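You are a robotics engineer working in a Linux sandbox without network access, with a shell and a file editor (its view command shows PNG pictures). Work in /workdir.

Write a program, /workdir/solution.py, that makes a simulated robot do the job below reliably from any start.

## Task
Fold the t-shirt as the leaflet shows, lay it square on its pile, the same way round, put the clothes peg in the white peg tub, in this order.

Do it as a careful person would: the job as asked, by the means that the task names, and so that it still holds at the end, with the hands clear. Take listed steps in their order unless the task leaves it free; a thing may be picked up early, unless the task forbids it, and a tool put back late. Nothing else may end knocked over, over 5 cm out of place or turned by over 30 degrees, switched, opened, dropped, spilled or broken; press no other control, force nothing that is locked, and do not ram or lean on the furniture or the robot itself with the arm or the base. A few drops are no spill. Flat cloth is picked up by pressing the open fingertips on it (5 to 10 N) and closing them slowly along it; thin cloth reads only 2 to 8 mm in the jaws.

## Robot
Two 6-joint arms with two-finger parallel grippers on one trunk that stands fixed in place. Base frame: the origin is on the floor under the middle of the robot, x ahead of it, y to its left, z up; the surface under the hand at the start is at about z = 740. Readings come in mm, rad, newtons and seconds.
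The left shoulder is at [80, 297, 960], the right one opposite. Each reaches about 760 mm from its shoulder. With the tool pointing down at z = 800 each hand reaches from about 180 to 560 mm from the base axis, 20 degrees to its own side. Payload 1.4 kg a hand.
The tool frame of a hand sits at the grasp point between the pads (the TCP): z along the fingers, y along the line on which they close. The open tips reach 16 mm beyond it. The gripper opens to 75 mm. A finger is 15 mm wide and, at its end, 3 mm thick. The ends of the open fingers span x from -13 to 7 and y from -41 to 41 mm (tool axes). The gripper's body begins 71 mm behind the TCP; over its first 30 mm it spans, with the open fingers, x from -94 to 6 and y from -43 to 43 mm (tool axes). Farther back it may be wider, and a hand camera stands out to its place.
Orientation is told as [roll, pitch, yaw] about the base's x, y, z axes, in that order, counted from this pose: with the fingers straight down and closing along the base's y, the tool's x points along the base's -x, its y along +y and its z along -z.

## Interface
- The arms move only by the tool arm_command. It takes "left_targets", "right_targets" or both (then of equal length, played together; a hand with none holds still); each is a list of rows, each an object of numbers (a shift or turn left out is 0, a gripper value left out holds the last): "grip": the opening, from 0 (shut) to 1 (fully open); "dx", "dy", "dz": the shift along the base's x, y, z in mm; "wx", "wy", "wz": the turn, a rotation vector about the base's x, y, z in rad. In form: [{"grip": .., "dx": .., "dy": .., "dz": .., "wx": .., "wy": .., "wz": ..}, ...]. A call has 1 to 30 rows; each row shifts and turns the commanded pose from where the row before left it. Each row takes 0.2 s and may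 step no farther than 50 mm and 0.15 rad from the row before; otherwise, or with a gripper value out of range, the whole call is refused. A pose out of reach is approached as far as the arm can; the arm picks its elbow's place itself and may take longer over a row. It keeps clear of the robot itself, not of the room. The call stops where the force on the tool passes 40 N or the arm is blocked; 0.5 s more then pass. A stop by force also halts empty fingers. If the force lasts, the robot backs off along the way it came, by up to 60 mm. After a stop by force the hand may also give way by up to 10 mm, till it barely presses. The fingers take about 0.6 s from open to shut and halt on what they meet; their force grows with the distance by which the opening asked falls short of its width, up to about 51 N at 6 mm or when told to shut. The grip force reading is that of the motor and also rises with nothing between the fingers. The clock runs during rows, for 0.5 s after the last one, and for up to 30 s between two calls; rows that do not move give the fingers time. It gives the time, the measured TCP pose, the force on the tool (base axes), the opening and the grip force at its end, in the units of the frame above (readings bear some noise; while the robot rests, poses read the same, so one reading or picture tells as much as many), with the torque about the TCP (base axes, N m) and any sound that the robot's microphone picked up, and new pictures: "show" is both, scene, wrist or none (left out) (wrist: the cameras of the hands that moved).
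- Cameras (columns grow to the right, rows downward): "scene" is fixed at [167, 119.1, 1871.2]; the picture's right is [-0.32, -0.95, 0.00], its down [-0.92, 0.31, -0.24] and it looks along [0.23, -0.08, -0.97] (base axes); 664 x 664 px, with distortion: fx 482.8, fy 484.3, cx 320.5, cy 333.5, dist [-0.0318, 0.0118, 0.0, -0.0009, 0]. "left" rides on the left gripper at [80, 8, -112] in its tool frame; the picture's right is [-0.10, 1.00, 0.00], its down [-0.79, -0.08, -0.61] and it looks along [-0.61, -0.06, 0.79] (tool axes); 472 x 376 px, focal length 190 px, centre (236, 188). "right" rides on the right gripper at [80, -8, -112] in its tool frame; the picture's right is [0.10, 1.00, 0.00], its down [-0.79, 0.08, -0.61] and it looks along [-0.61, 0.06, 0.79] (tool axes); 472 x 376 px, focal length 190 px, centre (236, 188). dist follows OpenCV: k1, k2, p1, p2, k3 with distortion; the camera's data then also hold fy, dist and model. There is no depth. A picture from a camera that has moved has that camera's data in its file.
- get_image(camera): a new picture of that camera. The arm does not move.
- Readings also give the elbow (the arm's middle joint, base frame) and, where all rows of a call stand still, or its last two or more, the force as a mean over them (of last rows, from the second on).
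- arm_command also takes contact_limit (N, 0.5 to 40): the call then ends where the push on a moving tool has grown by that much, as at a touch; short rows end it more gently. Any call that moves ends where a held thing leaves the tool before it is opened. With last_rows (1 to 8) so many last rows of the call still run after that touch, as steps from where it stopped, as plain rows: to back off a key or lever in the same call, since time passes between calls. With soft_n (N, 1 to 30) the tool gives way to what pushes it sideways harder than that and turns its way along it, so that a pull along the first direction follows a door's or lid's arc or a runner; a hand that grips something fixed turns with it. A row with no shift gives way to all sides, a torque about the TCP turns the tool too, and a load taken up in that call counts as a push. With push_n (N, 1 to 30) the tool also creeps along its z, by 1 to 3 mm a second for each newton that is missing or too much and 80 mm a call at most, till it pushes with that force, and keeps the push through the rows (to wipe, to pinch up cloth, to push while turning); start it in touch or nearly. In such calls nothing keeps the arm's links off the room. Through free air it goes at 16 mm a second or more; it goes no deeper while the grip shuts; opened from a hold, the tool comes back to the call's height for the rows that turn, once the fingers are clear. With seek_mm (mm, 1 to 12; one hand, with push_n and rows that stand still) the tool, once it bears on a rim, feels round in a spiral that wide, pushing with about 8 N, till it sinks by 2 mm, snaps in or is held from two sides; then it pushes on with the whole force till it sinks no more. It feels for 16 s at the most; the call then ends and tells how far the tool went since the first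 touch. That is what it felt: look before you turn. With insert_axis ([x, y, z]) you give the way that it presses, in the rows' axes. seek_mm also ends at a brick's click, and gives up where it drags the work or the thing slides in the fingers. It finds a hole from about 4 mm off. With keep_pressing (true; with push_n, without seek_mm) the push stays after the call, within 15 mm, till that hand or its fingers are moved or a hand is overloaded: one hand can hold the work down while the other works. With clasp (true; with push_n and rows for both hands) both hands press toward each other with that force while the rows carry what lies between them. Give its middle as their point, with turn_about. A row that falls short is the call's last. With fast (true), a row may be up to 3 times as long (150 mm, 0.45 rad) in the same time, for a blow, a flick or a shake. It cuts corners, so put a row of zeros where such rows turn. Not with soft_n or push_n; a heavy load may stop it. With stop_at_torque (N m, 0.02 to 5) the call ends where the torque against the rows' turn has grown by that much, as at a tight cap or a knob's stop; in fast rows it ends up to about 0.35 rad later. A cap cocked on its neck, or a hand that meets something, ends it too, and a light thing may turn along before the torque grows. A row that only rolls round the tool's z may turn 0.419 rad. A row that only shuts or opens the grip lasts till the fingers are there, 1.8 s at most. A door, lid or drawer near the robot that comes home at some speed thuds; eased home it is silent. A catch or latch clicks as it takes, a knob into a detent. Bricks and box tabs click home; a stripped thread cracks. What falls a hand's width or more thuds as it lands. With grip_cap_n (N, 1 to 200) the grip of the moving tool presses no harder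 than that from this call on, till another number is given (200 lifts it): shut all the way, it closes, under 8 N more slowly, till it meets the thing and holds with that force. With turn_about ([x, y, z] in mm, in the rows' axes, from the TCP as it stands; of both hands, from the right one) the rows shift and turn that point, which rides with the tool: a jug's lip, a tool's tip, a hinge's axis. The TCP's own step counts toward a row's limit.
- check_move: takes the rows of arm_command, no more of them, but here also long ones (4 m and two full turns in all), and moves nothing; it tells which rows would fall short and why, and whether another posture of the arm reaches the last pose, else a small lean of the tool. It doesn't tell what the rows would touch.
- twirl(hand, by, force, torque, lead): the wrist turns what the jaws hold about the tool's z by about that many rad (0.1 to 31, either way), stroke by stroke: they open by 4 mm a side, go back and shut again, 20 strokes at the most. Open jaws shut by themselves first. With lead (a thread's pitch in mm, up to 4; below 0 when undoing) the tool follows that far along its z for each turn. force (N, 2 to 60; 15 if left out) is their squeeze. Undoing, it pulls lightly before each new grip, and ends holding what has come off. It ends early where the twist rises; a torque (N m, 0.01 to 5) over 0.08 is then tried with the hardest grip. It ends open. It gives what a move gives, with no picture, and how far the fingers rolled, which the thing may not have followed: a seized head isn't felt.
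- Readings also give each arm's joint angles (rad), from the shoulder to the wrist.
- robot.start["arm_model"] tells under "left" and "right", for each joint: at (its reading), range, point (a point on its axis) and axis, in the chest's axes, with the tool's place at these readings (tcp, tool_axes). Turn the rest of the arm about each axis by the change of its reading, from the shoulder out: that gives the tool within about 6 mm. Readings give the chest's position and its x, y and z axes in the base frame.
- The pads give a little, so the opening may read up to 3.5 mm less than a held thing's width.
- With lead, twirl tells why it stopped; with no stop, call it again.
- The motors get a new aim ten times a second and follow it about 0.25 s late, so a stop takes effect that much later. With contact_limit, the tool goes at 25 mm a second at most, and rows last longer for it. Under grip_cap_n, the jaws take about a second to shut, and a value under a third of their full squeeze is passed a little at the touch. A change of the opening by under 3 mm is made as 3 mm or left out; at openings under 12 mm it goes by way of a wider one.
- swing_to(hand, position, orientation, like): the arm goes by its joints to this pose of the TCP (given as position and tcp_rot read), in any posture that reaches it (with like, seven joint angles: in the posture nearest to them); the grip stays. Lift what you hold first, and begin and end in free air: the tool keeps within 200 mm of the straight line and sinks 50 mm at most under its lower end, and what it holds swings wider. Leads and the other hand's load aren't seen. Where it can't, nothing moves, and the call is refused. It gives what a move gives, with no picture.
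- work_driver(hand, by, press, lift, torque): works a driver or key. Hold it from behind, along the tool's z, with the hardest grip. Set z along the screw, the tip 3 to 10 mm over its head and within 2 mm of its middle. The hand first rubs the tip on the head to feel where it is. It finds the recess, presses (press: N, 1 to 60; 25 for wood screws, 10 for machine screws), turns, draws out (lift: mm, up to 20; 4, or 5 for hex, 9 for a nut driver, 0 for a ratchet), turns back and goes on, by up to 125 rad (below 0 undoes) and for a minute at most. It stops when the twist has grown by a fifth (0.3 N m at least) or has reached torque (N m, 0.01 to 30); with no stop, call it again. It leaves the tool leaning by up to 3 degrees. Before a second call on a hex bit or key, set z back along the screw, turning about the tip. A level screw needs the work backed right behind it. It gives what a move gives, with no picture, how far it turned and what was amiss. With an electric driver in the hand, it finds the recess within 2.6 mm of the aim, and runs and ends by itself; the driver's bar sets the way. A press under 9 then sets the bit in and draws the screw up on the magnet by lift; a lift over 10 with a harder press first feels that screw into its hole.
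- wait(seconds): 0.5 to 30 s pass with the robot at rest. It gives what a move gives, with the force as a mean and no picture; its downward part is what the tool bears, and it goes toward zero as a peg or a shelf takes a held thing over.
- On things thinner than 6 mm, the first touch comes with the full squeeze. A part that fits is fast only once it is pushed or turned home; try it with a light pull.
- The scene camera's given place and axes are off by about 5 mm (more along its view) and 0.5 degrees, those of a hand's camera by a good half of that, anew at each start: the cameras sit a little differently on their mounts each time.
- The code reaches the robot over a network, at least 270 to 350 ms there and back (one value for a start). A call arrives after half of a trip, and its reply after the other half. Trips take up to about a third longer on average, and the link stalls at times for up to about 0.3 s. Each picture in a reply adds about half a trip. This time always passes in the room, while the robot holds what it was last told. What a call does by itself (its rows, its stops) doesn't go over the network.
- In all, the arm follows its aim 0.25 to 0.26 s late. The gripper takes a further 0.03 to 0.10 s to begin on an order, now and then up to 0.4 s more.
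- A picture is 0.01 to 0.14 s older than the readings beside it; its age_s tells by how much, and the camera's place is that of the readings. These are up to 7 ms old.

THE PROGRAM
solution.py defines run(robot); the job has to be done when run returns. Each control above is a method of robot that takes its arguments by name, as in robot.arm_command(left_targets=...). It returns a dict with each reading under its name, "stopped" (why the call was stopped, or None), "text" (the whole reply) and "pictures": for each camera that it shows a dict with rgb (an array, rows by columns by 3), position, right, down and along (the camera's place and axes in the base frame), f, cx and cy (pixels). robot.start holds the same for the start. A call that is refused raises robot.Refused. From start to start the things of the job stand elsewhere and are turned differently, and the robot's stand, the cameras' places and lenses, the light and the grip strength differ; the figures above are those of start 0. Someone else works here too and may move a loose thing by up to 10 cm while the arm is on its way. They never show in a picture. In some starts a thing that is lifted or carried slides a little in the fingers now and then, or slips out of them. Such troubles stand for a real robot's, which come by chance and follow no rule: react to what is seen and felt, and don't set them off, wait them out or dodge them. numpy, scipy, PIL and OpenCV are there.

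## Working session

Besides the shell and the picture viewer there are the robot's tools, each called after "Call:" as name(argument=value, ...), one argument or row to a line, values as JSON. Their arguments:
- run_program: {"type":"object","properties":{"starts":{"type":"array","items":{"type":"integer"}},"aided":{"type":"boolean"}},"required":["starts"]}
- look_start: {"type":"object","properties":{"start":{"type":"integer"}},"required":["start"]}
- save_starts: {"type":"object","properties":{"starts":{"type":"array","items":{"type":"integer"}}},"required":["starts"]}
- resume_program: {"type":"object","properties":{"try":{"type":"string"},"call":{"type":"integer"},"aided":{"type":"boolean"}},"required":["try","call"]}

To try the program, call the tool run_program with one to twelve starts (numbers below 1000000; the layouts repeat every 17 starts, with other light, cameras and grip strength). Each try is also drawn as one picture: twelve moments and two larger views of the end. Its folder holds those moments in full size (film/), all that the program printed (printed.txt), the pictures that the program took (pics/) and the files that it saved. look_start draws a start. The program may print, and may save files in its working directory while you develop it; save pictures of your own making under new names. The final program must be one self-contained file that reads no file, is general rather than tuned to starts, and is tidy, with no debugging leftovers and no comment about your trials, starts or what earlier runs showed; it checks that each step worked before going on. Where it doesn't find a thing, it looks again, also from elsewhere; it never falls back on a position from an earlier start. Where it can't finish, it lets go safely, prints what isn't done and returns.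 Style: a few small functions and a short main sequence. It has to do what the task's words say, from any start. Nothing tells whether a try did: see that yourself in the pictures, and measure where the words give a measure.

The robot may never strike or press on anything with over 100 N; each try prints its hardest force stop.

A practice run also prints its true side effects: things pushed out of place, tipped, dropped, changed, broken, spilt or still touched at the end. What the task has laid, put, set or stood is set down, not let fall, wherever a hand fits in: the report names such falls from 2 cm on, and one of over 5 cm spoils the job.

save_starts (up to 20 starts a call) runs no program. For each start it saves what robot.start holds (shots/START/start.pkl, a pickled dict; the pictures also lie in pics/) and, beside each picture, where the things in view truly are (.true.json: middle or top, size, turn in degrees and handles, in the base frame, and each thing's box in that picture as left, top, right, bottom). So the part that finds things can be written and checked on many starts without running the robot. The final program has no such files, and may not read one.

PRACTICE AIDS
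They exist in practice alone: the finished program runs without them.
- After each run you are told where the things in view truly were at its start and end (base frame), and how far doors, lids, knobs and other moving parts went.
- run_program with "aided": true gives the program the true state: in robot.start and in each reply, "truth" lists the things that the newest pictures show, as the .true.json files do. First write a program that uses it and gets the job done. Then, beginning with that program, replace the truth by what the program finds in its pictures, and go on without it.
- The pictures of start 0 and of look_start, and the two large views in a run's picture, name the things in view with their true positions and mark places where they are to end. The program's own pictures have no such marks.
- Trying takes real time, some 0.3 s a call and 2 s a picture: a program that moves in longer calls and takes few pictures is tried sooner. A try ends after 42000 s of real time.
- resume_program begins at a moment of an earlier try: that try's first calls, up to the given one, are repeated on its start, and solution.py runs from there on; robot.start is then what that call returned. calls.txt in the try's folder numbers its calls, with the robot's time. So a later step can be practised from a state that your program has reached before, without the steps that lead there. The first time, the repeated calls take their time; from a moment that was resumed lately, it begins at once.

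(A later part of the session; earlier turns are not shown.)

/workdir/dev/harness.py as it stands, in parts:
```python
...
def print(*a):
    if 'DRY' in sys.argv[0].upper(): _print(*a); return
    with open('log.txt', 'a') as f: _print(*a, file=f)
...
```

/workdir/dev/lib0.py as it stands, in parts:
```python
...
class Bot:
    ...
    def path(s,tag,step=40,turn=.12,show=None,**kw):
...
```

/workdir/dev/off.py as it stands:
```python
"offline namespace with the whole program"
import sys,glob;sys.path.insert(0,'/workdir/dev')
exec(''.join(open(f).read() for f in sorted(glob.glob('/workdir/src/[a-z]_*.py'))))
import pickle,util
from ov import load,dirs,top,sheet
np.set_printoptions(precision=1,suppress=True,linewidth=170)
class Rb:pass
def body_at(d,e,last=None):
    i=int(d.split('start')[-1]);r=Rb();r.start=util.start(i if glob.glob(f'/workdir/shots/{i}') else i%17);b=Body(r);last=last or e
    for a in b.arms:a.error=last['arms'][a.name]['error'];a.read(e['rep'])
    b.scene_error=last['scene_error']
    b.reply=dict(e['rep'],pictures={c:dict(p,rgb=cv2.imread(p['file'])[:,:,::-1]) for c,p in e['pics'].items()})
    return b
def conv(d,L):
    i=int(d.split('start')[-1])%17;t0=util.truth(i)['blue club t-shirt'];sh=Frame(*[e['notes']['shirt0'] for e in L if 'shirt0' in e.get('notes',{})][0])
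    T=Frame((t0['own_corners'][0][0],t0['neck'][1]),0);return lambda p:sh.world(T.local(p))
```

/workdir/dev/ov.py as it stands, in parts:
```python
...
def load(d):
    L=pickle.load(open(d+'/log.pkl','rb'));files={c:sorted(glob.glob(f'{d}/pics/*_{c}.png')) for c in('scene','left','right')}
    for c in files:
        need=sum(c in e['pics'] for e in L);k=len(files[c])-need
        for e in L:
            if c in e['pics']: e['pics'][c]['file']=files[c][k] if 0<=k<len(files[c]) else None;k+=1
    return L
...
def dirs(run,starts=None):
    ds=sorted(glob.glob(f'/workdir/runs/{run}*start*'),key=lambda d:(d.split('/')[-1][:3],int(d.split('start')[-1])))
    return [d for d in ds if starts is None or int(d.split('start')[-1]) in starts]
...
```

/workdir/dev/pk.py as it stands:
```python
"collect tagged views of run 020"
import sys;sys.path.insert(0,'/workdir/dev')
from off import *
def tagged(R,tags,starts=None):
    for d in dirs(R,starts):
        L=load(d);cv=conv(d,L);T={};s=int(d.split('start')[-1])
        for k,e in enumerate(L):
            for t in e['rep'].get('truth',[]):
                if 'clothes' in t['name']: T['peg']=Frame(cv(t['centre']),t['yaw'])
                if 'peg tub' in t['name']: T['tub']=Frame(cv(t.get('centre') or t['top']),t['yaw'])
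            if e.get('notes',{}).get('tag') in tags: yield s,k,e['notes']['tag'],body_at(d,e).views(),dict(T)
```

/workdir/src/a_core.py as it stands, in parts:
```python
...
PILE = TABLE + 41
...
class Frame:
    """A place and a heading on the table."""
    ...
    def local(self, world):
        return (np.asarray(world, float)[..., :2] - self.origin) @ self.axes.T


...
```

View /workdir/v/a.png

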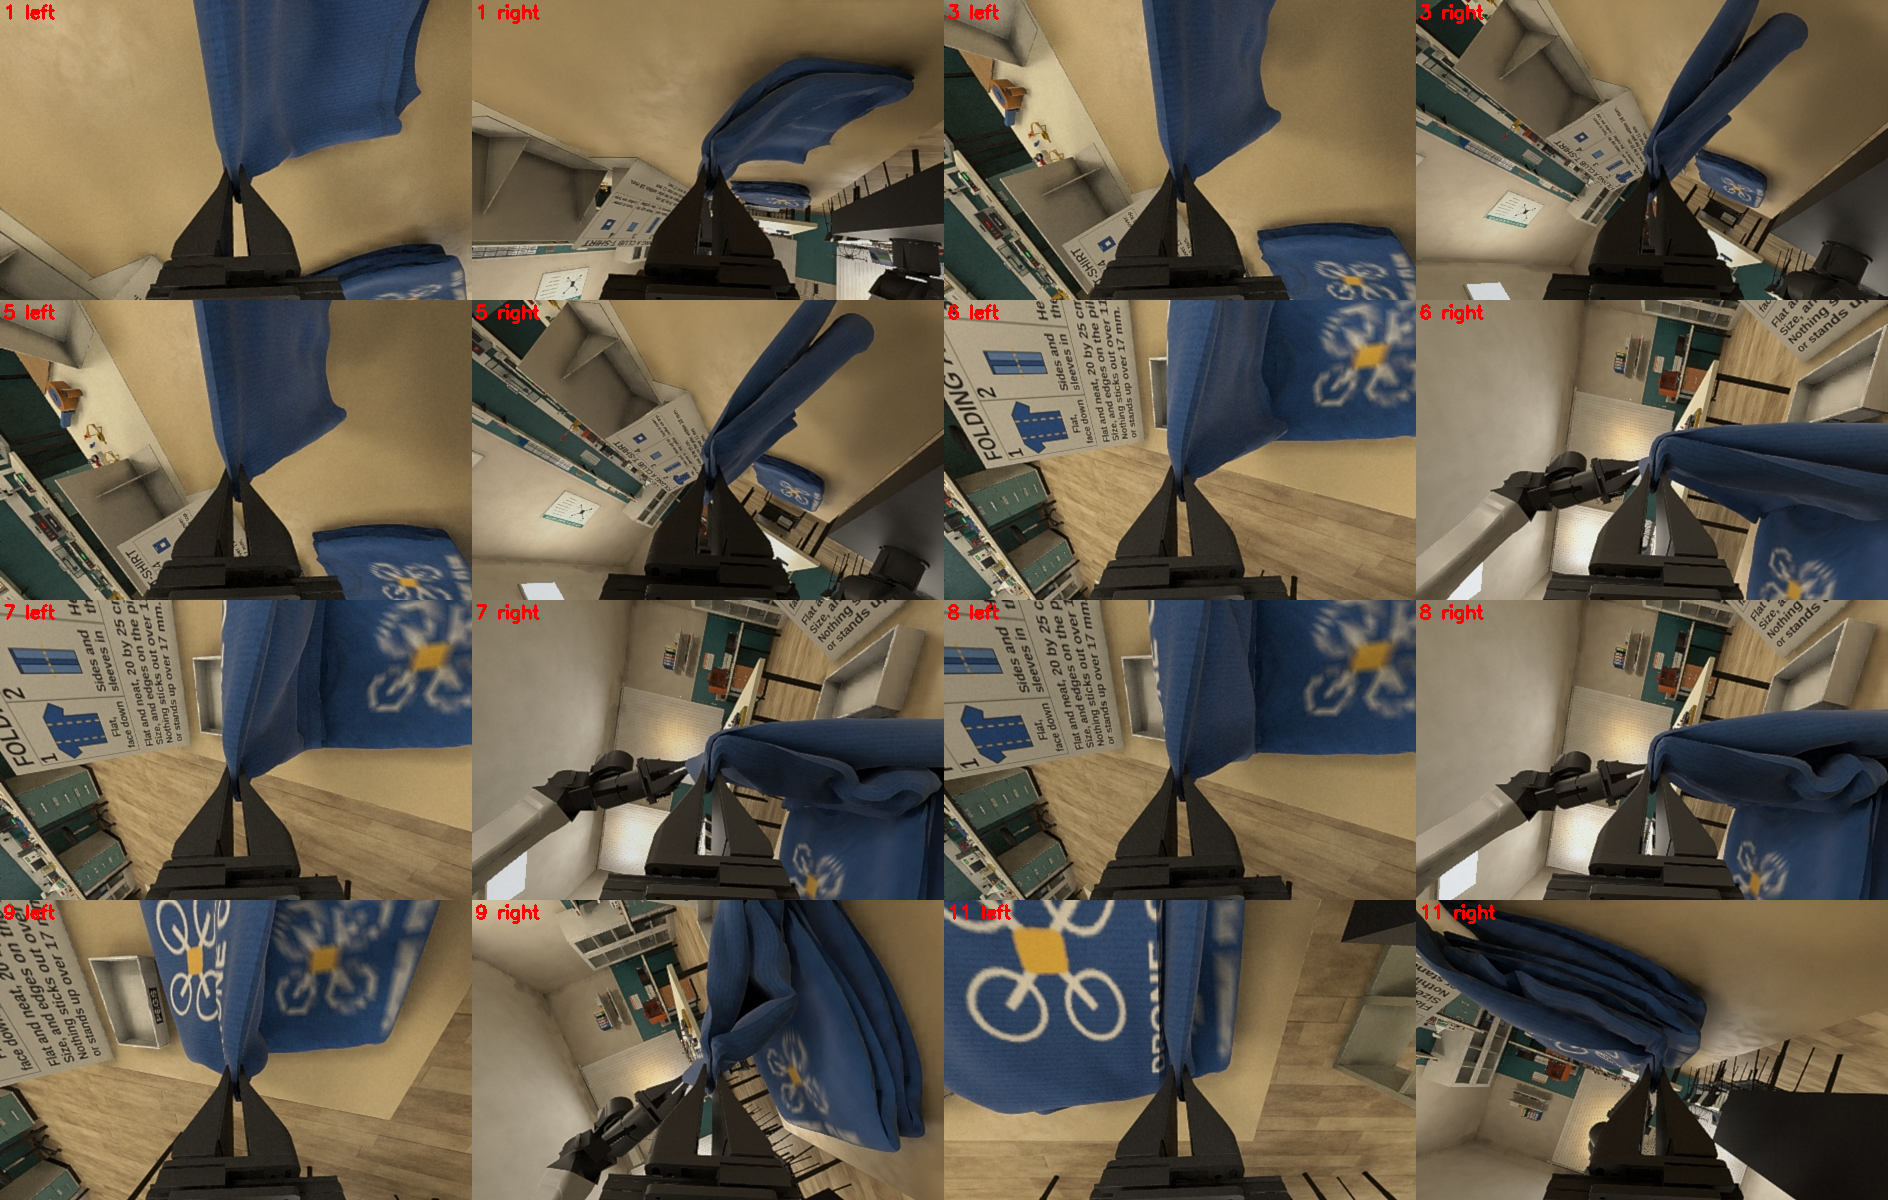

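View /workdir/runs/024_start133/film.png

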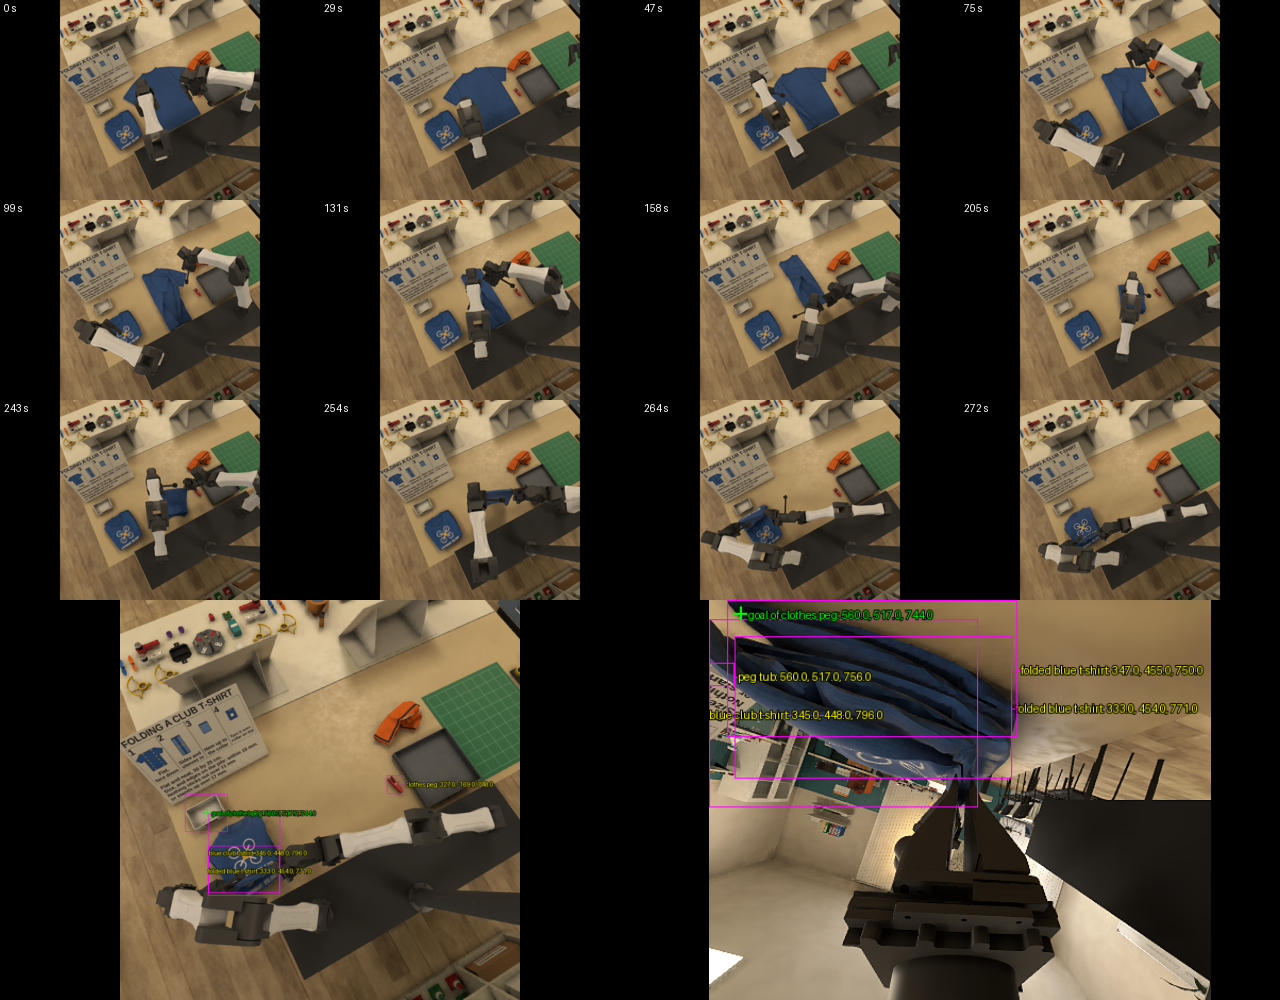

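```bash
cd /workdir; cat > dev/pl.py <<'E'
import sys,re;sys.path.insert(0,'/workdir/dev')
from pk import *
X=[]
for R in sys.argv[1:]:
  for d in dirs(R):
    L=load(d);N=lambda t:[k for k,e in enumerate(L) if t in e.get('notes',{})]
    if not N('pile'): continue
    pile=Frame(*L[N('pilefit')[0]]['notes']['pilefit'][:2]);true=Frame(*L[N('pile')[0]]['notes']['pile']);cv=conv(d,L)
    k=[k for k in N('offsets') if L[k]['who']=='carry'][-1];off=L[k]['notes']['offsets'];fin=L[N('offsets')[-1]]['notes']['offsets']
    H=lambda e:np.array([np.r_[pile.local(e['arms'][n]['tip']),e['arms'][n]['tip'][2]-PILE] for n in('left','right')])
    a,b=H(L[k]),H(L[k+2]);size=L[N('pack')[-1]]['notes']['pack'][2]
    t=[t for t in L[N('pile')[0]]['rep']['truth'] if 'club' in t['name']][0];c=true.local([cv(p) for p in t['corners']]);neck=true.local(cv(t['neck']));near=c[c[:,0]<0];far=c[c[:,0]>0]
    X.append([off[0],a[:,0].mean(),b[:,0].mean(),size[0],fin[0],neck[0],near[:,0].mean(),off[1],off[2],b[0,0]-b[1,0]-(a[0,0]-a[1,0]),b[:,1].mean(),fin[1],neck[1],far[:,1].mean(),near[:,1].mean(),true.local(pile.origin)[0],true.local(pile.origin)[1],pile.origin[1]])
    print(d[-12:].replace('start',''),' '.join(f'{x:5.0f}' for x in X[-1]))
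X=np.array(X);names='beyond h0 h1 len fin neck near aside ang dskew hv finv neckv farv nearv fitu fitv py'.split();print('       ',' '.join(f'{n:>5s}' for n in names));print('mean   ',' '.join(f'{x:5.0f}' for x in X.mean(0)));print('sd     ',' '.join(f'{x:5.1f}' for x in X.std(0)))
V=dict(zip(names,X.T));V['mid']=(V['neck']+V['near']-4)/2-V['fitu'];V['farp']=V['farv']-V['fitv']
def reg(y,*xs):
    A=np.c_[[V[x]-V[x].mean() for x in xs]].T;w=np.linalg.lstsq(A,V[y]-V[y].mean(),rcond=None)[0];print(y,round(V[y].mean(),1),'sd',round(V[y].std(),1),dict(zip(xs,w.round(2).tolist())),'res',round((V[y]-V[y].mean()-A@w).std(),1))
reg('mid','h1');reg('mid','h1','beyond');reg('mid','h1','beyond','len');reg('mid','h1','beyond','h0');reg('fin','h1','beyond');reg('fin','h1','beyond','h0')
reg('farp','aside');reg('farp','aside','dskew');reg('farp','aside','dskew','ang');reg('farp','finv');reg('farp','aside','dskew','py')
E
python dev/pl.py 021 022
```

```text
021_103    33   -57   -92   237     6   126  -116    -4    -4   -10     1     3     1     6    10    -2     4   326
021_104    42   -53   -95   232     7   121  -114    -4    -4    -9     3    -3    -8     6    -3     1    -0   379
021_105    43   -60  -104   233    -8   108  -131    -8    -2    -9     2    -1    -0    -1     3     5     0   497
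021_108    22   -56   -79   232     3   118  -107    -7    -2    -6     1    11    11    -3    -3     3    -3   496
021_109    23   -55   -81   232     4   121  -113    -3     0    -8     3     3    -0    10     6    -3     3   312
021_110    22   -53   -77   233     4   123  -107    -0    -2    -7     3     0    -5    -4     1    -2    -1   347
021_112    26   -56   -82   234     7   124  -111   -10    -4   -16     1     0     3    -2     3    -1     0   403
021_114    25   -57   -86   234     1   120  -114    -5    -4   -12    -0     3     2    -8     1    -2     5   304
021_115    31   -57   -89   233     7   122  -112   -10    -4   -10     0    -5    -5    -5     2     0     0   461
021_116    23   -51   -76   230     6   119  -107     1     0    -7     2     5     8     3    -4     1    -1   456
022_104    55   -54   -96   231    12   123  -117    -3    -2    -8     2    -2    -3    -8    -3     1    -1   379
022_107    22   -55   -81   234     7   123  -115    -4     0    -7     2     3     7    -7     0    -1    -1   420
022_108    26   -55   -84   230     2   122  -107   -14    -2    -6     2   -10   -10   -20    -3     1    -4   494
022_117    26   -53   -83   234     9   122  -109    -6    -2    -7     4    -2    -2   -12    -4     1    -2   396
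022_119    28   -54   -86   237     5   121  -119    -4    -4    -7     2     2     7     2     6     1     2   414
022_120    33   -55   -91   236    -0   118  -127     4     4    -5     1     9    11     1     1    -3     2   325
022_123    31   -56   -92   234     5   123  -123    -4    -2    -9     1    -4    -6   -12     2    -1    -0   383
022_127    32   -57   -93   238    -1   123  -128     3     0    -6     1    -6    -9    -9     4    -0     2   349
022_128    35   -56   -91   237    -2   113  -125   -10    -4   -13     1    -5    -9   -17     4    -2     3   342
022_130    31   -54   -89   234     6   118  -115    -5    -6   -10     2     3    -0   -10     4     2    -0   397
022_133    25   -56   -82   235    12   127  -105    -7    -4    -9     0    -3    -4    -9    19     2    -0   455
022_135    47   -58  -109   237   -14    99  -137    -6     0   -11     1    -8    -5   -11    -1    -4     2   339
        beyond    h0    h1   len   fin  neck  near aside   ang dskew    hv  finv neckv  farv nearv  fitu  fitv    py
mean       31   -55   -88   234     4   120  -116    -5    -2    -9     2    -0    -1    -5     2    -0     0   394
sd        8.6   2.1   8.0   2.3   5.8   6.0   8.7   4.2   2.2   2.6   1.0   5.1   6.3   7.5   5.1   2.1   2.1  59.9
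mid -0.1 sd 6.7 {'h1': 0.69} res 3.8
mid -0.1 sd 6.7 {'h1': 0.96, 'beyond': 0.29} res 3.6
mid -0.1 sd 6.7 {'h1': 0.98, 'beyond': 0.31, 'len': 0.08} res 3.5
mid -0.1 sd 6.7 {'h1': 1.08, 'beyond': 0.37, 'h0': -0.32} res 3.5
fin 3.6 sd 5.8 {'h1': 1.01, 'beyond': 0.61} res 3.8
fin 3.6 sd 5.8 {'h1': 1.07, 'beyond': 0.66, 'h0': -0.18} res 3.8
farp -5.5 sd 7.1 {'aside': 0.64} res 6.6
farp -5.5 sd 7.1 {'aside': 0.6, 'dskew': 0.13} res 6.5
farp -5.5 sd 7.1 {'aside': 0.66, 'dskew': 0.22, 'ang': -0.32} res 6.5
farp -5.5 sd 7.1 {'finv': 0.82} res 5.7
farp -5.5 sd 7.1 {'aside': 1.08, 'dskew': -0.5, 'py': 0.04} res 6.3
```

```bash
cd /workdir; ls; wc -l src/*.py; cat dev/build.py
```

```text
dev
pics
runs
shots
solution.py
src
start0
v
  490 src/a_core.py
  185 src/b_cloth.py
  291 src/c_shirt.py
  149 src/d_peg.py
   42 src/e_main.py
 1157 total
"build.py [experiment] : writes solution.py from src (+ harness + experiment)"
import sys,glob,pickle,os
s=''.join(open(f).read() for f in sorted(glob.glob('/workdir/src/[a-z]_*.py')))
if len(sys.argv)>1:
    s+=open('/workdir/dev/harness.py').read()
    cams={int(os.path.basename(d)):[round(float(x),1) for x in pickle.load(open(d+'/start.pkl','rb'))['pictures']['scene']['position']] for d in glob.glob('/workdir/shots/*')}
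    s+=f'CAMS = {{k: np.array(v) for k, v in {cams}.items()}}\n'+''.join(open(f'/workdir/dev/{a}.py').read() for a in sys.argv[1:])
open('/workdir/solution.py','w').write(s)
```

```bash
cd /workdir; cat src/a_core.py src/b_cloth.py
```

```text
"""Fold the t-shirt as the leaflet shows, lay it on its pile, put the clothes peg in its tub.

Lengths are in mm, in the base frame.  A place on the flat shirt is (u, v): u from the hem toward
the collar, v from the middle toward the robot's left.
"""
from collections import namedtuple

import cv2
import numpy as np
from scipy.spatial import cKDTree
from scipy.spatial.transform import Rotation

TABLE = 740.0
CLOTH = TABLE + 2
PILE = TABLE + 41
UP = np.array([0.0, 0.0, 1.0])
WOOD = np.array([200.0, 168, 118])                         # colour of the table in plain light

HALF_SHIRT = np.array([(0, 0), (0, 182), (293, 183), (277, 219), (376, 281), (386, 271), (444, 174),
                       (454, 153), (482, 79), (489, 66), (499, 57), (490, 45), (484, 29), (481, 0)], float)
SHIRT = np.r_[HALF_SHIRT, HALF_SHIRT[-2::-1] * [1, -1]]
SLEEVE = np.r_[HALF_SHIRT[2:6], [(420, 214)]]
NECK = np.r_[[(474, 100)], SHIRT[8:19], [(474, -100)]]
WIDTH = 186.0                                              # with the sides in; they spread when it is turned over
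PILE_SIZE = np.array([222.0, 201.0])
PILE_PRINT = np.array([-40.0, 3.0])                        # place of the print on the pile
LAID_PRINT = -22.0                                         # its u on the shirt that lies square on top
NEAREST = {'left': 194, 'right': 208}                      # x to which the fingertips may come over the pile
UPRIGHT = {'left': 208, 'right': 228}                      # x to which an upright hand can come there
FOLD_TILT = {'left': -8, 'right': 40}
HANDOVER = (410, 10)                                       # where the peg changes hands

JOINTS = [0, 1, 3, 4, 5, 6]
# How far each joint trails its order, going backward and going forward.
LAG = np.radians([[-0.4, -1.4, -0.85, -0.8, -0.75, -0.85], [0.4, 1.25, 0.6, 0.75, 0.7, 0.8]])
STIFFNESS = np.array([80.0, 80, 80, 40, 10, 10])           # N m per rad
# Spread of what the readings get wrong: joint angles, arm base, tool, camera mount.
ARM_SPREAD = np.r_[np.radians([0.6, 1, 1.5, 3, 1.5, 2.5]), [12] * 3, [5] * 3, [0.006] * 3]
SCENE_SPREAD = np.r_[[8] * 3, [0.01] * 3]

Goal = namedtuple('Goal', 'tip axes grip push', defaults=(None, None, None, 0.0))


class Trouble(Exception):
    """A step that did not work and could not be put right."""


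# ---------------------------------------------------------------- geometry

def turn(vector):
    return Rotation.from_rotvec(vector).as_matrix()


def turn_between(axes, wanted):
    return Rotation.from_matrix(wanted @ axes.T).as_rotvec()


def hand_axes(heading, tilt, lean=0.0):
    """Tool axes for a heading about z, with the fingers tilted toward it and leaned to its left, in degrees."""
    return Rotation.from_euler('ZXY', [heading, lean, -tilt], degrees=True).as_matrix() * [-1, 1, -1]


def unit(degrees):
    return np.array([np.cos(np.radians(degrees)), np.sin(np.radians(degrees))])


def bearing(vector):
    return np.degrees(np.arctan2(vector[1], vector[0]))


def at(place, height):
    return np.array([place[0], place[1], height], float)


class Frame:
    """A place and a heading on the table."""

    def __init__(self, origin, heading):
        self.origin, self.heading = np.array(origin[:2], float), heading
        self.axes = np.array([unit(heading), unit(heading + 90)])

    def world(self, local):
        return self.origin + np.asarray(local, float) @ self.axes

    def local(self, world):
        return (np.asarray(world, float)[..., :2] - self.origin) @ self.axes.T


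# ---------------------------------------------------------------- arms

class Arm:
    """Kinematics of one arm, with its reading errors and joint friction made up for."""

    def __init__(self, name, start):
        model, chest = start['arm_model'][name], np.array(start['chest position'])
        self.name, self.side = name, 1 if name == 'left' else -1
        self.zero = np.array(model['at'])[JOINTS]
        self.low, self.high = np.array(model['range'])[JOINTS].T + [[0.07], [-0.07]]
        self.low[[2, 4]], self.high[[2, 4]] = (0.4, 0.35), (2.9, 2.8)
        self.points = np.array(model['point'])[JOINTS] + chest
        self.hinges = np.array(model['axis'])[JOINTS]
        self.hinges /= np.linalg.norm(self.hinges, axis=1)[:, None]
        self.tcp = np.array(model['tcp']) + chest
        self.tool = Rotation.from_matrix(np.array(model['tool_axes']).T).as_matrix()
        self.base = self.points[0, :2]
        self.error, self.height_error = np.zeros(len(ARM_SPREAD)), 0.0
        self.grip = 1.0
        self.read(start)
        self.restart(False)

    def chain(self, q):
        """The TCP and tool axes as they would be read, and each joint's point and axis."""
        axes, shift, points, hinges = np.eye(3), np.zeros(3), [], []
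        for point, hinge, step in zip(self.points, self.hinges, turn(self.hinges * (q - self.zero)[:, None])):
            points.append(axes @ point + shift)
            hinges.append(axes @ hinge)
            shift, axes = shift + axes @ (point - step @ point), axes @ step
        return axes @ self.tcp + shift, axes @ self.tool, np.array(points), np.array(hinges)

    def true_pose(self, q):
        """Where the lowest point between the fingertips truly is, the tool axes, and their Jacobian."""
        tcp, axes, points, hinges = self.chain(q + self.error[:6])
        tip = tcp + axes @ (self.error[9:12] + [-3 - 7 * np.tanh(6 * axes[2, 0]), 0, 16])
        return tip + self.error[6:9] + self.height_error * UP, axes, np.r_[np.cross(hinges, tip - points).T, hinges.T]

    def solve(self, tip, axes, q):
        """Joint angles near q for a true pose, and by how much they miss it."""
        weight = np.array([1, 1, 1, 25, 25, 25.0])
        for _ in range(25):
            now, now_axes, jacobian = self.true_pose(q)
            miss, jacobian = weight * np.r_[tip - now, turn_between(now_axes, axes)], weight[:, None] * jacobian
            for _ in range(3):
                step = np.linalg.solve(jacobian.T @ jacobian + 30 * np.eye(6), jacobian.T @ miss)
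                jacobian[:, ((q <= self.low) & (step < 0)) | ((q >= self.high) & (step > 0))] = 0
            if np.abs(step).max() < 3e-4:
                break
            q = np.clip(q + step / max(1, np.abs(step).max() / 0.4), self.low, self.high)
        return q, np.linalg.norm(miss)

    def posture(self, tip, axes):
        """Joint angles for a true pose, wherever the arm is now, and by how much they miss it."""
        q = np.array([-self.side * np.radians(bearing(tip[:2] - self.base)), 0.8, 1.3, 0.9, 1.57, 0])
        q, _ = self.solve(tip, hand_axes(bearing(tip[:2] - self.base), 20), q)
        first = self.true_pose(q)[1]
        q, _ = self.solve(tip, Rotation.align_vectors([axes[:, 2]], [first[:, 2]])[0].as_matrix() @ first, q)
        return self.solve(tip, axes, q)

    def reaches(self, tip, axes, bend=0.8):
        """Whether the arm takes that pose with its elbow still well bent."""
        q, miss = self.posture(tip, axes)
        return miss < 0.25 and q[2] > bend

    def tilt_for(self, tips, heading, least=0, most=45):
        """The smallest tilt with which the arm reaches all these places."""
        return next((tilt for tilt in np.arange(least, most, 4)
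                     if all(self.reaches(tip, hand_axes(heading, tilt)) for tip in tips)), most)

    def read(self, reply):
        self.q = np.array(reply[self.name + '_joint angles'])[JOINTS]
        self.width = reply[self.name + '_gripper_width']
        self.squeeze = reply[self.name + '_gripper_force']
        self.tip, self.axes, _ = self.true_pose(self.q)

    def holds(self, least):
        """Whether the jaws press on something at least that thick."""
        return self.width > least and self.squeeze > 3.5

    def lead(self):
        return self.lag.mean(0) + self.slack * (self.lag[1] - self.lag[0]) / 2

    def restart(self, leading):
        """Go on from the measured pose, which the order either leads as usual or has been set to."""
        self.lag, self.slack = LAG, self.slack if leading else np.zeros(6)
        self.order, self.aim = self.q + leading * self.lead(), self.q
        self.goal = Goal(self.tip, self.axes, self.grip)

    def next_order(self, goal):
        """The joint order that brings the tool to the goal and presses it down with the goal's push."""
        q, _ = self.solve(goal.tip, goal.axes, self.aim)
        if goal.push:
            q = q - self.true_pose(q)[2][2] * goal.push / 1000 / STIFFNESS
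        self.slack = np.clip(self.slack + (q - self.aim) / 0.003, -1, 1)
        self.aim, self.goal = q, goal
        return q + self.lead()

    def learn(self):
        """At rest in free air, what is left between aim and reading goes into the next order."""
        if self.miss() > 25:                               # more than friction: the robot holds another order
            self.lag, self.order, self.aim = LAG, self.q + self.lead(), self.q
        left, edge = self.aim - self.q, np.abs(self.slack) > 0.99
        share = np.where(np.array([[-1], [1]]) * self.slack > 0, 1.0, 0.5)
        lag = self.lag + edge * share * left
        self.lag = np.clip(lag, LAG - 0.03, LAG + 0.03)
        if self.tip[2] > TABLE + 100:                      # up here nothing can be holding the hand back
            self.order = self.order - (lag - self.lag).mean(0)
        self.lag[1] = np.maximum(self.lag[1], self.lag[0] + 0.004)
        self.slack = np.clip(2 * (self.order - self.q - self.lag.mean(0)) / (self.lag[1] - self.lag[0]), -1, 1)
        self.aim = self.q

    def fits_rows(self, orders):
        poses = [self.chain(q)[:2] for q in orders]
        return all(np.linalg.norm(b[0] - a[0]) < 49 and np.linalg.norm(turn_between(a[1], b[1])) < 0.148
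                   for a, b in zip(poses, poses[1:]))

    def miss(self):
        return np.linalg.norm(self.tip - self.goal.tip)


def between(first, last, share):
    """The goal part of the way between two goals."""
    return Goal(first.tip + share * (last.tip - first.tip), turn(share * turn_between(first.axes, last.axes)) @ first.axes,
                first.grip + share * (last.grip - first.grip), first.push + share * (last.push - first.push))


def filled(goal, before):
    return Goal(*(old if new is None else new for new, old in zip(goal, before)))


class Body:
    """Both arms and the cameras."""

    def __init__(self, robot):
        self.robot = robot
        self.left, self.right = self.arms = Arm('left', robot.start), Arm('right', robot.start)
        self.scene_error = np.zeros(6)
        self.reply = robot.start

    def plan(self, ways, step):
        """Joint orders and grips for each arm, in steps that one row can take."""
        orders = {arm: [(arm.order, arm.grip)] for arm in ways}
        for goals in zip(*ways.values()):
            legs = {arm: (arm.goal, filled(goal, arm.goal)) for arm, goal in zip(ways, goals)}
            count = max(max(np.linalg.norm(b.tip - a.tip), 320 * np.linalg.norm(turn_between(a.axes, b.axes)))
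                        for a, b in legs.values()) / step
            for share in np.linspace(0, 1, max(1, int(np.ceil(count))) + 1)[1:]:
                ends = {arm: arm.next_order(between(*leg, share)) for arm, leg in legs.items()}
                parts = next(parts for parts in range(1, 200) if all(
                    arm.fits_rows(np.linspace(orders[arm][-1][0], end, parts + 1)) for arm, end in ends.items()))
                for arm, end in ends.items():
                    orders[arm] += [(q, arm.goal.grip) for q in np.linspace(orders[arm][-1][0], end, parts + 1)[1:]]
        return orders

    def move(self, ways, step=36.0, show='none', settle=False, **options):
        """Lead the arms through their goals together; tells whether they went all the way."""
        orders = self.plan({arm: way + [Goal()] * 2 * settle for arm, way in ways.items()}, step)
        total = len(next(iter(orders.values()))) - 1
        for first in range(0, total, 30):
            rows = {arm.name + '_targets': rows_for(arm, orders[arm][first:first + 31]) for arm in ways}
            self.reply = self.robot.arm_command(**rows, show=show if first + 30 >= total else 'none', **options)
            for arm in self.arms:
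                arm.read(self.reply)
            for arm in ways:
                arm.order, arm.grip = orders[arm][min(first + 30, total)]
            if self.reply['stopped'] or 'out of reach' in self.reply['text']:
                for arm in ways:
                    arm.restart(not self.reply['stopped'])
                return False
        for arm in ways if settle else ():
            arm.learn()
        return True

    def travel(self, goals, clear=TABLE + 130, **options):
        """Lift the hands clear of the table, then swing them to their goals by the joints."""
        lifted = {arm: at(arm.goal.tip, max(arm.goal.tip[2], clear)) for arm in goals}
        ends = {arm: np.array([arm.solve(lifted[arm], arm.goal.axes, arm.aim)[0], arm.posture(goal.tip, goal.axes)[0]])
                for arm, goal in goals.items()}
        count = 1 + int(max(np.abs(last - first).max() for first, last in ends.values()) / 0.5)
        ways = {}
        for arm, goal in goals.items():
            poses = [arm.true_pose(q) for q in np.linspace(*ends[arm], count + 1)[1:-1]]
            ways[arm] = [Goal(lifted[arm])] + [Goal(at(tip, max(tip[2], clear)), axes) for tip, axes, _ in poses] + [goal]
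        return self.move(ways, step=44, **options)

    def nearer(self, place):
        return self.left if place[1] > -20 else self.right

    def views(self):
        """The newest pictures."""
        arms = {arm.name: arm for arm in self.arms}
        return [View(self, picture, arms.get(name)) for name, picture in self.reply['pictures'].items()]


def rows_for(arm, orders):
    poses = [arm.chain(q)[:2] for q, _ in orders]
    names = 'dx', 'dy', 'dz', 'wx', 'wy', 'wz', 'grip'
    return [dict(zip(names, map(float, [*(b[0] - a[0]), *turn_between(a[1], b[1]), np.clip(grip, 0, 1)])))
            for a, b, (_, grip) in zip(poses, poses[1:], orders[1:])]


# ---------------------------------------------------------------- pictures

class View:
    """One picture, with the place of its camera corrected by the present calibration."""

    def __init__(self, body, picture, arm):
        self.body, self.arm, self.q = body, arm, None if arm is None else arm.q
        self.rgb = cv2.GaussianBlur(np.asarray(picture['rgb'], np.float32), (0, 0), 0.7)
        self.lens = np.array([[picture['f'], 0, picture['cx']], [0, picture.get('fy', picture['f']), picture['cy']], [0, 0, 1.0]])
        self.distortion = np.array(picture.get('dist', np.zeros(5)), float)
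        self.told = np.array(picture['position'], float), np.array([picture[k] for k in ('right', 'down', 'along')], float).T
        self.locate()

    def locate(self):
        """Set the camera's place and axes, and how they would move with each calibration value."""
        place, axes = self.told
< truncated lines 306-401 >
...       for step in (1, 0), (0, 1):
            beside = np.roll(level, (-step[1], -step[0]), (0, 1))
            rows, columns = np.nonzero(border & (level * beside < 0))
            share = level[rows, columns] / (level - beside)[rows, columns]
            found.append(np.c_[columns, rows] + share[:, None] * step)
        found = np.vstack(found)
        slopes = np.stack(np.gradient(cv2.GaussianBlur(warmth, (0, 0), 1.2))[::-1], -1)[tuple(found.round().astype(int).T[::-1])]
        return found, found + slopes / (np.linalg.norm(slopes, axis=1, keepdims=True) + 1e-6)

    def on_ground(self, pixels, beyond, height):
        """Outline pixels as places at that height, with their outward normals."""
        places = self.ground(pixels, height)
        along = self.ground(pixels + (beyond - pixels) @ [[0, 1], [-1, 0]], height) - places
        normals = along @ [[0, 1], [-1, 0]]
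        return places, normals / (np.linalg.norm(normals, axis=1, keepdims=True) + 1e-9)


def grid(xs, ys, height):
    return np.stack(np.meshgrid(xs, ys, [float(height)], indexing='ij'), -1)[:, :, 0]


def border_points(polygon):
    """Points every mm along a polygon that runs clockwise, with their outward normals."""
    points, normals = [], []
    for a, b in zip(polygon, polygon[1:]):
        count = int(np.linalg.norm(b - a))
        points.append(np.linspace(a, b, count, endpoint=False))
        normals.append(np.tile(unit(bearing(b - a) + 90), (count, 1)))
    return np.vstack(points), np.vstack(normals)


def box(length, width):
    return np.array([(-1, -1), (-1, 1), (1, 1), (1, -1)]) * [length / 2, width / 2]


def spot(views, votes, polygon, headings, xs, ys, heights=(CLOTH,), cell=5.0):
    """The frame in which a shape has most votes within it and fewest around it, and its score from -1 to 1."""
    reach = cell * int(np.abs(polygon).max() * 1.3 / cell + 4)
    xs, ys = np.arange(xs[0] - reach, xs[1] + reach, cell), np.arange(ys[0] - reach, ys[1] + reach, cell)
    maps = [np.min([view.sample(votes(view), grid(xs, ys, height)) for height in heights], axis=0) for view in views]
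    tally = sum(maps) / np.maximum(sum(np.abs(one) for one in maps), 1)
    best = []
    for heading in headings:
        shape = np.zeros((int(2 * reach / cell) + 1,) * 2, np.uint8)
        cv2.fillPoly(shape, [(Frame((reach, reach), heading).world(polygon)[:, ::-1] / cell).round().astype(np.int32)], 1)
        ring = cv2.dilate(shape, np.ones((int(30 / cell) | 1,) * 2, np.uint8)) - shape
        score = cv2.matchTemplate(tally, np.float32(0.65 * shape / shape.sum() - 0.35 * ring / ring.sum()), cv2.TM_CCORR)
        row, column = np.unravel_index(score.argmax(), score.shape)
        best.append((score.max(), xs[row] + reach, ys[column] + reach, heading))
    score, x, y, heading = max(best)
    return Frame((x, y), heading), score


def calibrate(body, views, shirt, reaches):
    """Fit the arms' and cameras' errors and the shirt's place, so that all pictures show its outline there."""
    points, normals = border_points(SHIRT)
    outlines = [[part[::max(1, len(part) // 600)] for part in view.outline()] for view in views]
    slots = {body.left: slice(3, 18), body.right: slice(18, 33), None: slice(33, 39)}
    spread = np.r_[100, 100, 0.2, ARM_SPREAD, ARM_SPREAD, SCENE_SPREAD]
    for reach in reaches:
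        tree = cKDTree(np.c_[points, 3 * reach * normals])
        values = np.r_[0, 0, 0, body.left.error, body.right.error, body.scene_error]
        matrix, vector, matched = np.diag(spread ** -2), -values / spread ** 2, []
        for view, (pixels, beyond) in zip(views, outlines):
            view.locate()
            if not len(pixels):
                matched.append(0)
                continue
            places, facing = view.on_ground(pixels, beyond, CLOTH)
            far, nearest = tree.query(np.c_[shirt.local(places), 3 * reach * facing @ shirt.axes.T])
            normal, lever = normals[nearest] @ shirt.axes, points[nearest] @ shirt.axes
            sight = np.c_[places, np.full(len(places), CLOTH)] - view.place
            pull = np.c_[normal, -(normal * sight[:, :2]).sum(1) / sight[:, 2]]
            rows = np.zeros((len(places), len(values)))
            rows[:, :3] = -np.c_[normal, lever[:, 0] * normal[:, 1] - lever[:, 1] * normal[:, 0]]
            rows[:, slots[view.arm]] = np.c_[pull, np.cross(sight, pull)] @ view.moves
            blur = np.linalg.norm(sight, axis=1) * np.linalg.norm(pull, axis=1) / view.lens[0, 0]
            weight = (1 + (far / reach) ** 2) ** -2 / (4 * blur ** 2 + reach ** 2)
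            matrix += rows.T @ (rows * weight[:, None])
            vector -= rows.T @ (weight * ((places - shirt.origin - lever) * normal).sum(1))
            matched.append(int((far < 4).sum()))
        values += np.linalg.solve(matrix, vector)
        shirt = Frame(shirt.origin + values[:2], shirt.heading + np.degrees(values[2]))
        body.left.error, body.right.error, body.scene_error = (values[slot] for slot in slots.values())
    for view in views:
        view.locate()
    for arm in body.arms:
        arm.tip, arm.axes, _ = arm.true_pose(arm.q)
        arm.goal = Goal(arm.tip, arm.axes, arm.grip)
    return shirt, matched


# ---------------------------------------------------------------- looking

def rest_goal(arm):
    return Goal(np.array([250.0, arm.side * 470, 1000]), hand_axes(arm.side * 25, 0))


def put_aside(body, *arms):
    """Take these hands to their rest.  If the way is barred, the other hand goes to its own rest first."""
    goals = {arm: rest_goal(arm) for arm in arms if np.linalg.norm(arm.tip - rest_goal(arm).tip) > 30}
    if goals and not body.travel(goals, TABLE + 160):
        for arm in sorted(body.arms, key=lambda arm: arm in goals):
            body.travel({arm: rest_goal(arm)}, TABLE + 160)


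def take_turn(body, place):
    """The hand that is nearer to a place, with the other one out of its way."""
    arm = body.nearer(place)
    put_aside(body, *(other for other in body.arms if other is not arm))
    return arm


def look(body, spots):
    """Pictures from the hands' cameras.  spots gives each hand a place for its tips, a heading and the least tilt."""
    body.travel({arm: Goal(tip, hand_axes(heading, arm.tilt_for([tip], heading, tilt)), float(arm.grip > 0))
                 for arm, (tip, heading, tilt) in spots.items()}, show='wrist', settle=True)
    return body.views()


def look_at(body, frame, u, v=135, height=210, tilt=-8, heading=0):
    """Pictures from both hands, held on either side of a frame's middle line."""
    return look(body, {arm: (at(frame.world((u, arm.side * v)), TABLE + height), arm.side * heading, tilt) for arm in body.arms})


def look_down(body, place, height=250):
    """A picture from the nearer hand, held over a place."""
    arm = take_turn(body, place)
    return look(body, {arm: (at(place, TABLE + height), bearing(place - arm.base) / 2, -8)})


def short_of(body, place):
    """Where the nearer hand has a place in the middle of its picture."""
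    way = place - body.nearer(place).base
    return place - np.clip(np.linalg.norm(way) - 150, 50, 125) * unit(bearing(way))


def search(body, what, find, places):
    """Look down on one place after another, till find makes the thing out in the picture."""
    for place in places:
        found = find(look_down(body, np.array(place, float)))
        if found is not None:
            return found
    raise Trouble(what + ' was not found')


def survey(body):
    """Find the flat shirt and calibrate both arms on its outline."""
    views = body.views()
    for x in 300, 400, 230, None:
        shirt, score = spot(views, View.cloth_votes, SHIRT, (0, -8, 8), (110, 350), (-330, 330))
        if score > 0.5:
            break
        if x is None:
            raise Trouble('the flat t-shirt was not found')
        views += look_at(body, Frame((x, 0), 0), 0, 170, 300)
    shirt, _ = calibrate(body, views, shirt, [40, 30, 25, 20, 15, 10, 7, 5, 3])
    for place in (225, 160, 210, 10, -10), (160, 190, 160, 15, -60), (100, 180, 150, -25, 0), (280, 220, 200, -5, 20), (350, 150, 140, 30, -10):
        views += look_at(body, shirt, *place)
        shirt, matched = calibrate(body, views, shirt, [15, 10, 6, 4, 3, 2, 2])
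    if sum(matched) < 1000:
        raise Trouble('the t-shirt does not lie flat')
    return shirt


def outline_of(views, thickness=0.0, level=CLOTH):
    """Places on the outline of cloth that thick with their outward normals, from steep enough lines of sight."""
    places, normals = [np.zeros((0, 2))], [np.zeros((0, 2))]
    for view in views:
        pixels, beyond = view.outline()
        if len(pixels):
            found, facing = view.on_ground(pixels, beyond, level + thickness / 4)
            sight = (found - view.place[:2]) / (view.place[2] - level)
            hidden = thickness * np.maximum((sight * facing).sum(1), 0)
            keep = (np.linalg.norm(sight, axis=1) < 1.7) & (hidden < 10)
            places.append((found - facing * hidden[:, None])[keep])
            normals.append(facing[keep])
    return np.vstack(places), np.vstack(normals)


def refit(frame, polygon, outline, reaches=(35, 25, 18, 12, 8, 5, 3, 3)):
    """Shift and turn a frame till the polygon lies on the outline; also the share of it that was seen."""
    (points, normals), (places, facing) = border_points(polygon), outline
    if not len(places):
        return frame, 0.0
    middle = points.mean(0)
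    for reach in reaches:
        tree = cKDTree(np.c_[places, 3 * reach * facing])
        lever, normal, pivot = (points - middle) @ frame.axes, normals @ frame.axes, frame.world(middle)
        far, nearest = tree.query(np.c_[pivot + lever, 3 * reach * normal])
        rows = np.c_[normal, lever[:, 0] * normal[:, 1] - lever[:, 1] * normal[:, 0]]
        weighted = rows.T * (1 + (far / reach) ** 2) ** -2
        change = np.linalg.solve(weighted @ rows + np.diag([1, 1, 3e4]), weighted @ ((places[nearest] - pivot - lever) * normal).sum(1))
        heading = frame.heading + np.degrees(change[2])
        frame = Frame(Frame(pivot + change[:2], heading).world(-middle), heading)
    return frame, np.mean(cKDTree(places).query(frame.world(points))[0] < 5)


def fit_box(frame, size, outline):
    """The rectangle, near the given one, along which the outline runs: its frame in the middle, its size, and the share seen of its near end and sides."""
    size = np.array(size, float)
    for reach in 70, 45, 30, 20, 14, 14:
        places, facing = frame.local(outline[0]), outline[1] @ frame.axes.T
        sides, slopes, seen = np.outer(size / 2, [-1, 1]), [], []
        for axis, end in (0, 0), (0, 1), (1, 0), (1, 1):
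            along, across = places[:, 1 - axis], places[:, axis]
            near = (facing[:, axis] * (2 * end - 1) > 0.75) & (np.abs(across - sides[axis, end]) < reach)
            bands = np.linspace(-0.44, 0.44, 9) * size[1 - axis]
            marks = np.array([((a + b) / 2, np.median(across[inside])) for a, b in zip(bands, bands[1:])
                              if (inside := near & (along > a) & (along < b)).sum() > 3]).reshape(-1, 2)
            seen.append(len(marks) / 8)
            if len(marks) > 1:
                sides[axis, end] = np.median(marks[:, 1])
                slopes += [((2 * axis - 1) * (b[1] - a[1]) / (b[0] - a[0])) for i, a in enumerate(marks) for b in marks[i + 1:] if b[0] - a[0] > 70]
        frame = Frame(frame.world(sides.mean(1)), frame.heading + (np.degrees(np.median(slopes)) if slopes else 0))
        size = sides[:, 1] - sides[:, 0]
    return frame, size, min(seen[:1] + seen[2:])


# ---------------------------------------------------------------- handling cloth

def hover(body, aims, level):
    """Bring each hand to its goal from above, correcting on the way, till it is a finger's breadth over the level."""
    body.travel({arm: Goal(at(aim.tip, level + 100), aim.axes, aim.grip) for arm, aim in aims.items()}, level + 100)
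    for height in 45, 32, 24, 18:
        body.move({arm: [Goal(at(aim.tip, level + height + lead), aim.axes) for lead in (18, 9, 0)[height < 40:]]
                   for arm, aim in aims.items()}, step=20, settle=True)
        if height < 40 and all(arm.miss() < 2.5 for arm in aims):
            break


def press(body, goals, flat):
    """Press the fingers down gently.  On flat cloth, where they come to rest corrects the height that the pictures gave."""
    for _ in range(4):
        if not body.move({arm: [goal._replace(push=share * goal.push) for share in (0, 0.35, 0.7, 1)] for arm, goal in goals.items()}, step=10):
            return False
        errors = {arm: flat * (CLOTH - 0.5 - arm.tip[2]) for arm in goals}
        for arm, error in errors.items():
            arm.height_error += error
        if max(errors.values()) < 4:
            break
    return True


def pinch(body, spots, opening, thickness=2.0, flat=False):
    """Pinch up cloth across its edge.  spots gives each hand a place for its inner finger, the way to the edge, and its axes."""
    def closing(arm, share, push):
        place, out, axes = spots[arm]
        return Goal(at(place + (1 - share) * opening / 2 * out, CLOTH + thickness / 6), axes, (1 - share) * opening / 75, push)

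    hover(body, {arm: closing(arm, 0, 0) for arm in spots}, CLOTH + thickness / 2)
    done = 0
    for push in 7, 5, 3:
        shares = np.r_[np.linspace(done, 1, 1 + int((1 - done) * opening // 5)), 1, 1]
        if (press(body, {arm: closing(arm, done, push) for arm in spots}, flat and not done)
                and body.move({arm: [closing(arm, share, push) for share in shares] for arm in spots})):
            return
        done = np.clip(1 - max(arm.width for arm in spots) / opening, 0, 1)


def arch(arm, end, axes, peak, count=10):
    """Goals that carry what the hand holds over to the end, like a page."""
    first, last = Goal(arm.goal.tip, arm.goal.axes, 0.0), Goal(end, axes, 0.0)
    goals = [between(first, last, share) for share in np.linspace(0, 1, count + 1)[1:]]
    rises = [peak * min(1, 2.4 * share, 2.4 * (1 - share)) for share in np.linspace(0, 1, count + 1)[1:]]
    return [Goal(first.tip + 8 * UP)] + [Goal(goal.tip + (rise + 6 * (rise > 0)) * UP, goal.axes) for goal, rise in zip(goals, rises)]


def let_go(body, ways, rake=25.0, opening=30.0, rise=12.0, pose=lambda arm, tip: Goal(tip)):
    """Open the fingers and draw each hand along its way and up, which unrolls the pinched edge."""
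    steps = (0, 0, 0), (opening / 4, 0, 0.5), (opening / 2, 1, 1), (opening / 2, 1, 1), ((opening + rake) / 2, rise / 3, 1), (opening / 2 + rake, rise, 1)
    goals = {arm: [pose(arm, arm.goal.tip + at(ahead * way, up))._replace(grip=share * opening / 75) for ahead, up, share in steps]
             for arm, way in ways.items()}
    if not body.move({arm: way + [Goal(way[-1].tip + (80 - rise) * UP)] for arm, way in goals.items()}):
        body.move({arm: [Goal(grip=opening / 75), Goal(arm.tip + 80 * UP)] for arm in ways})
```

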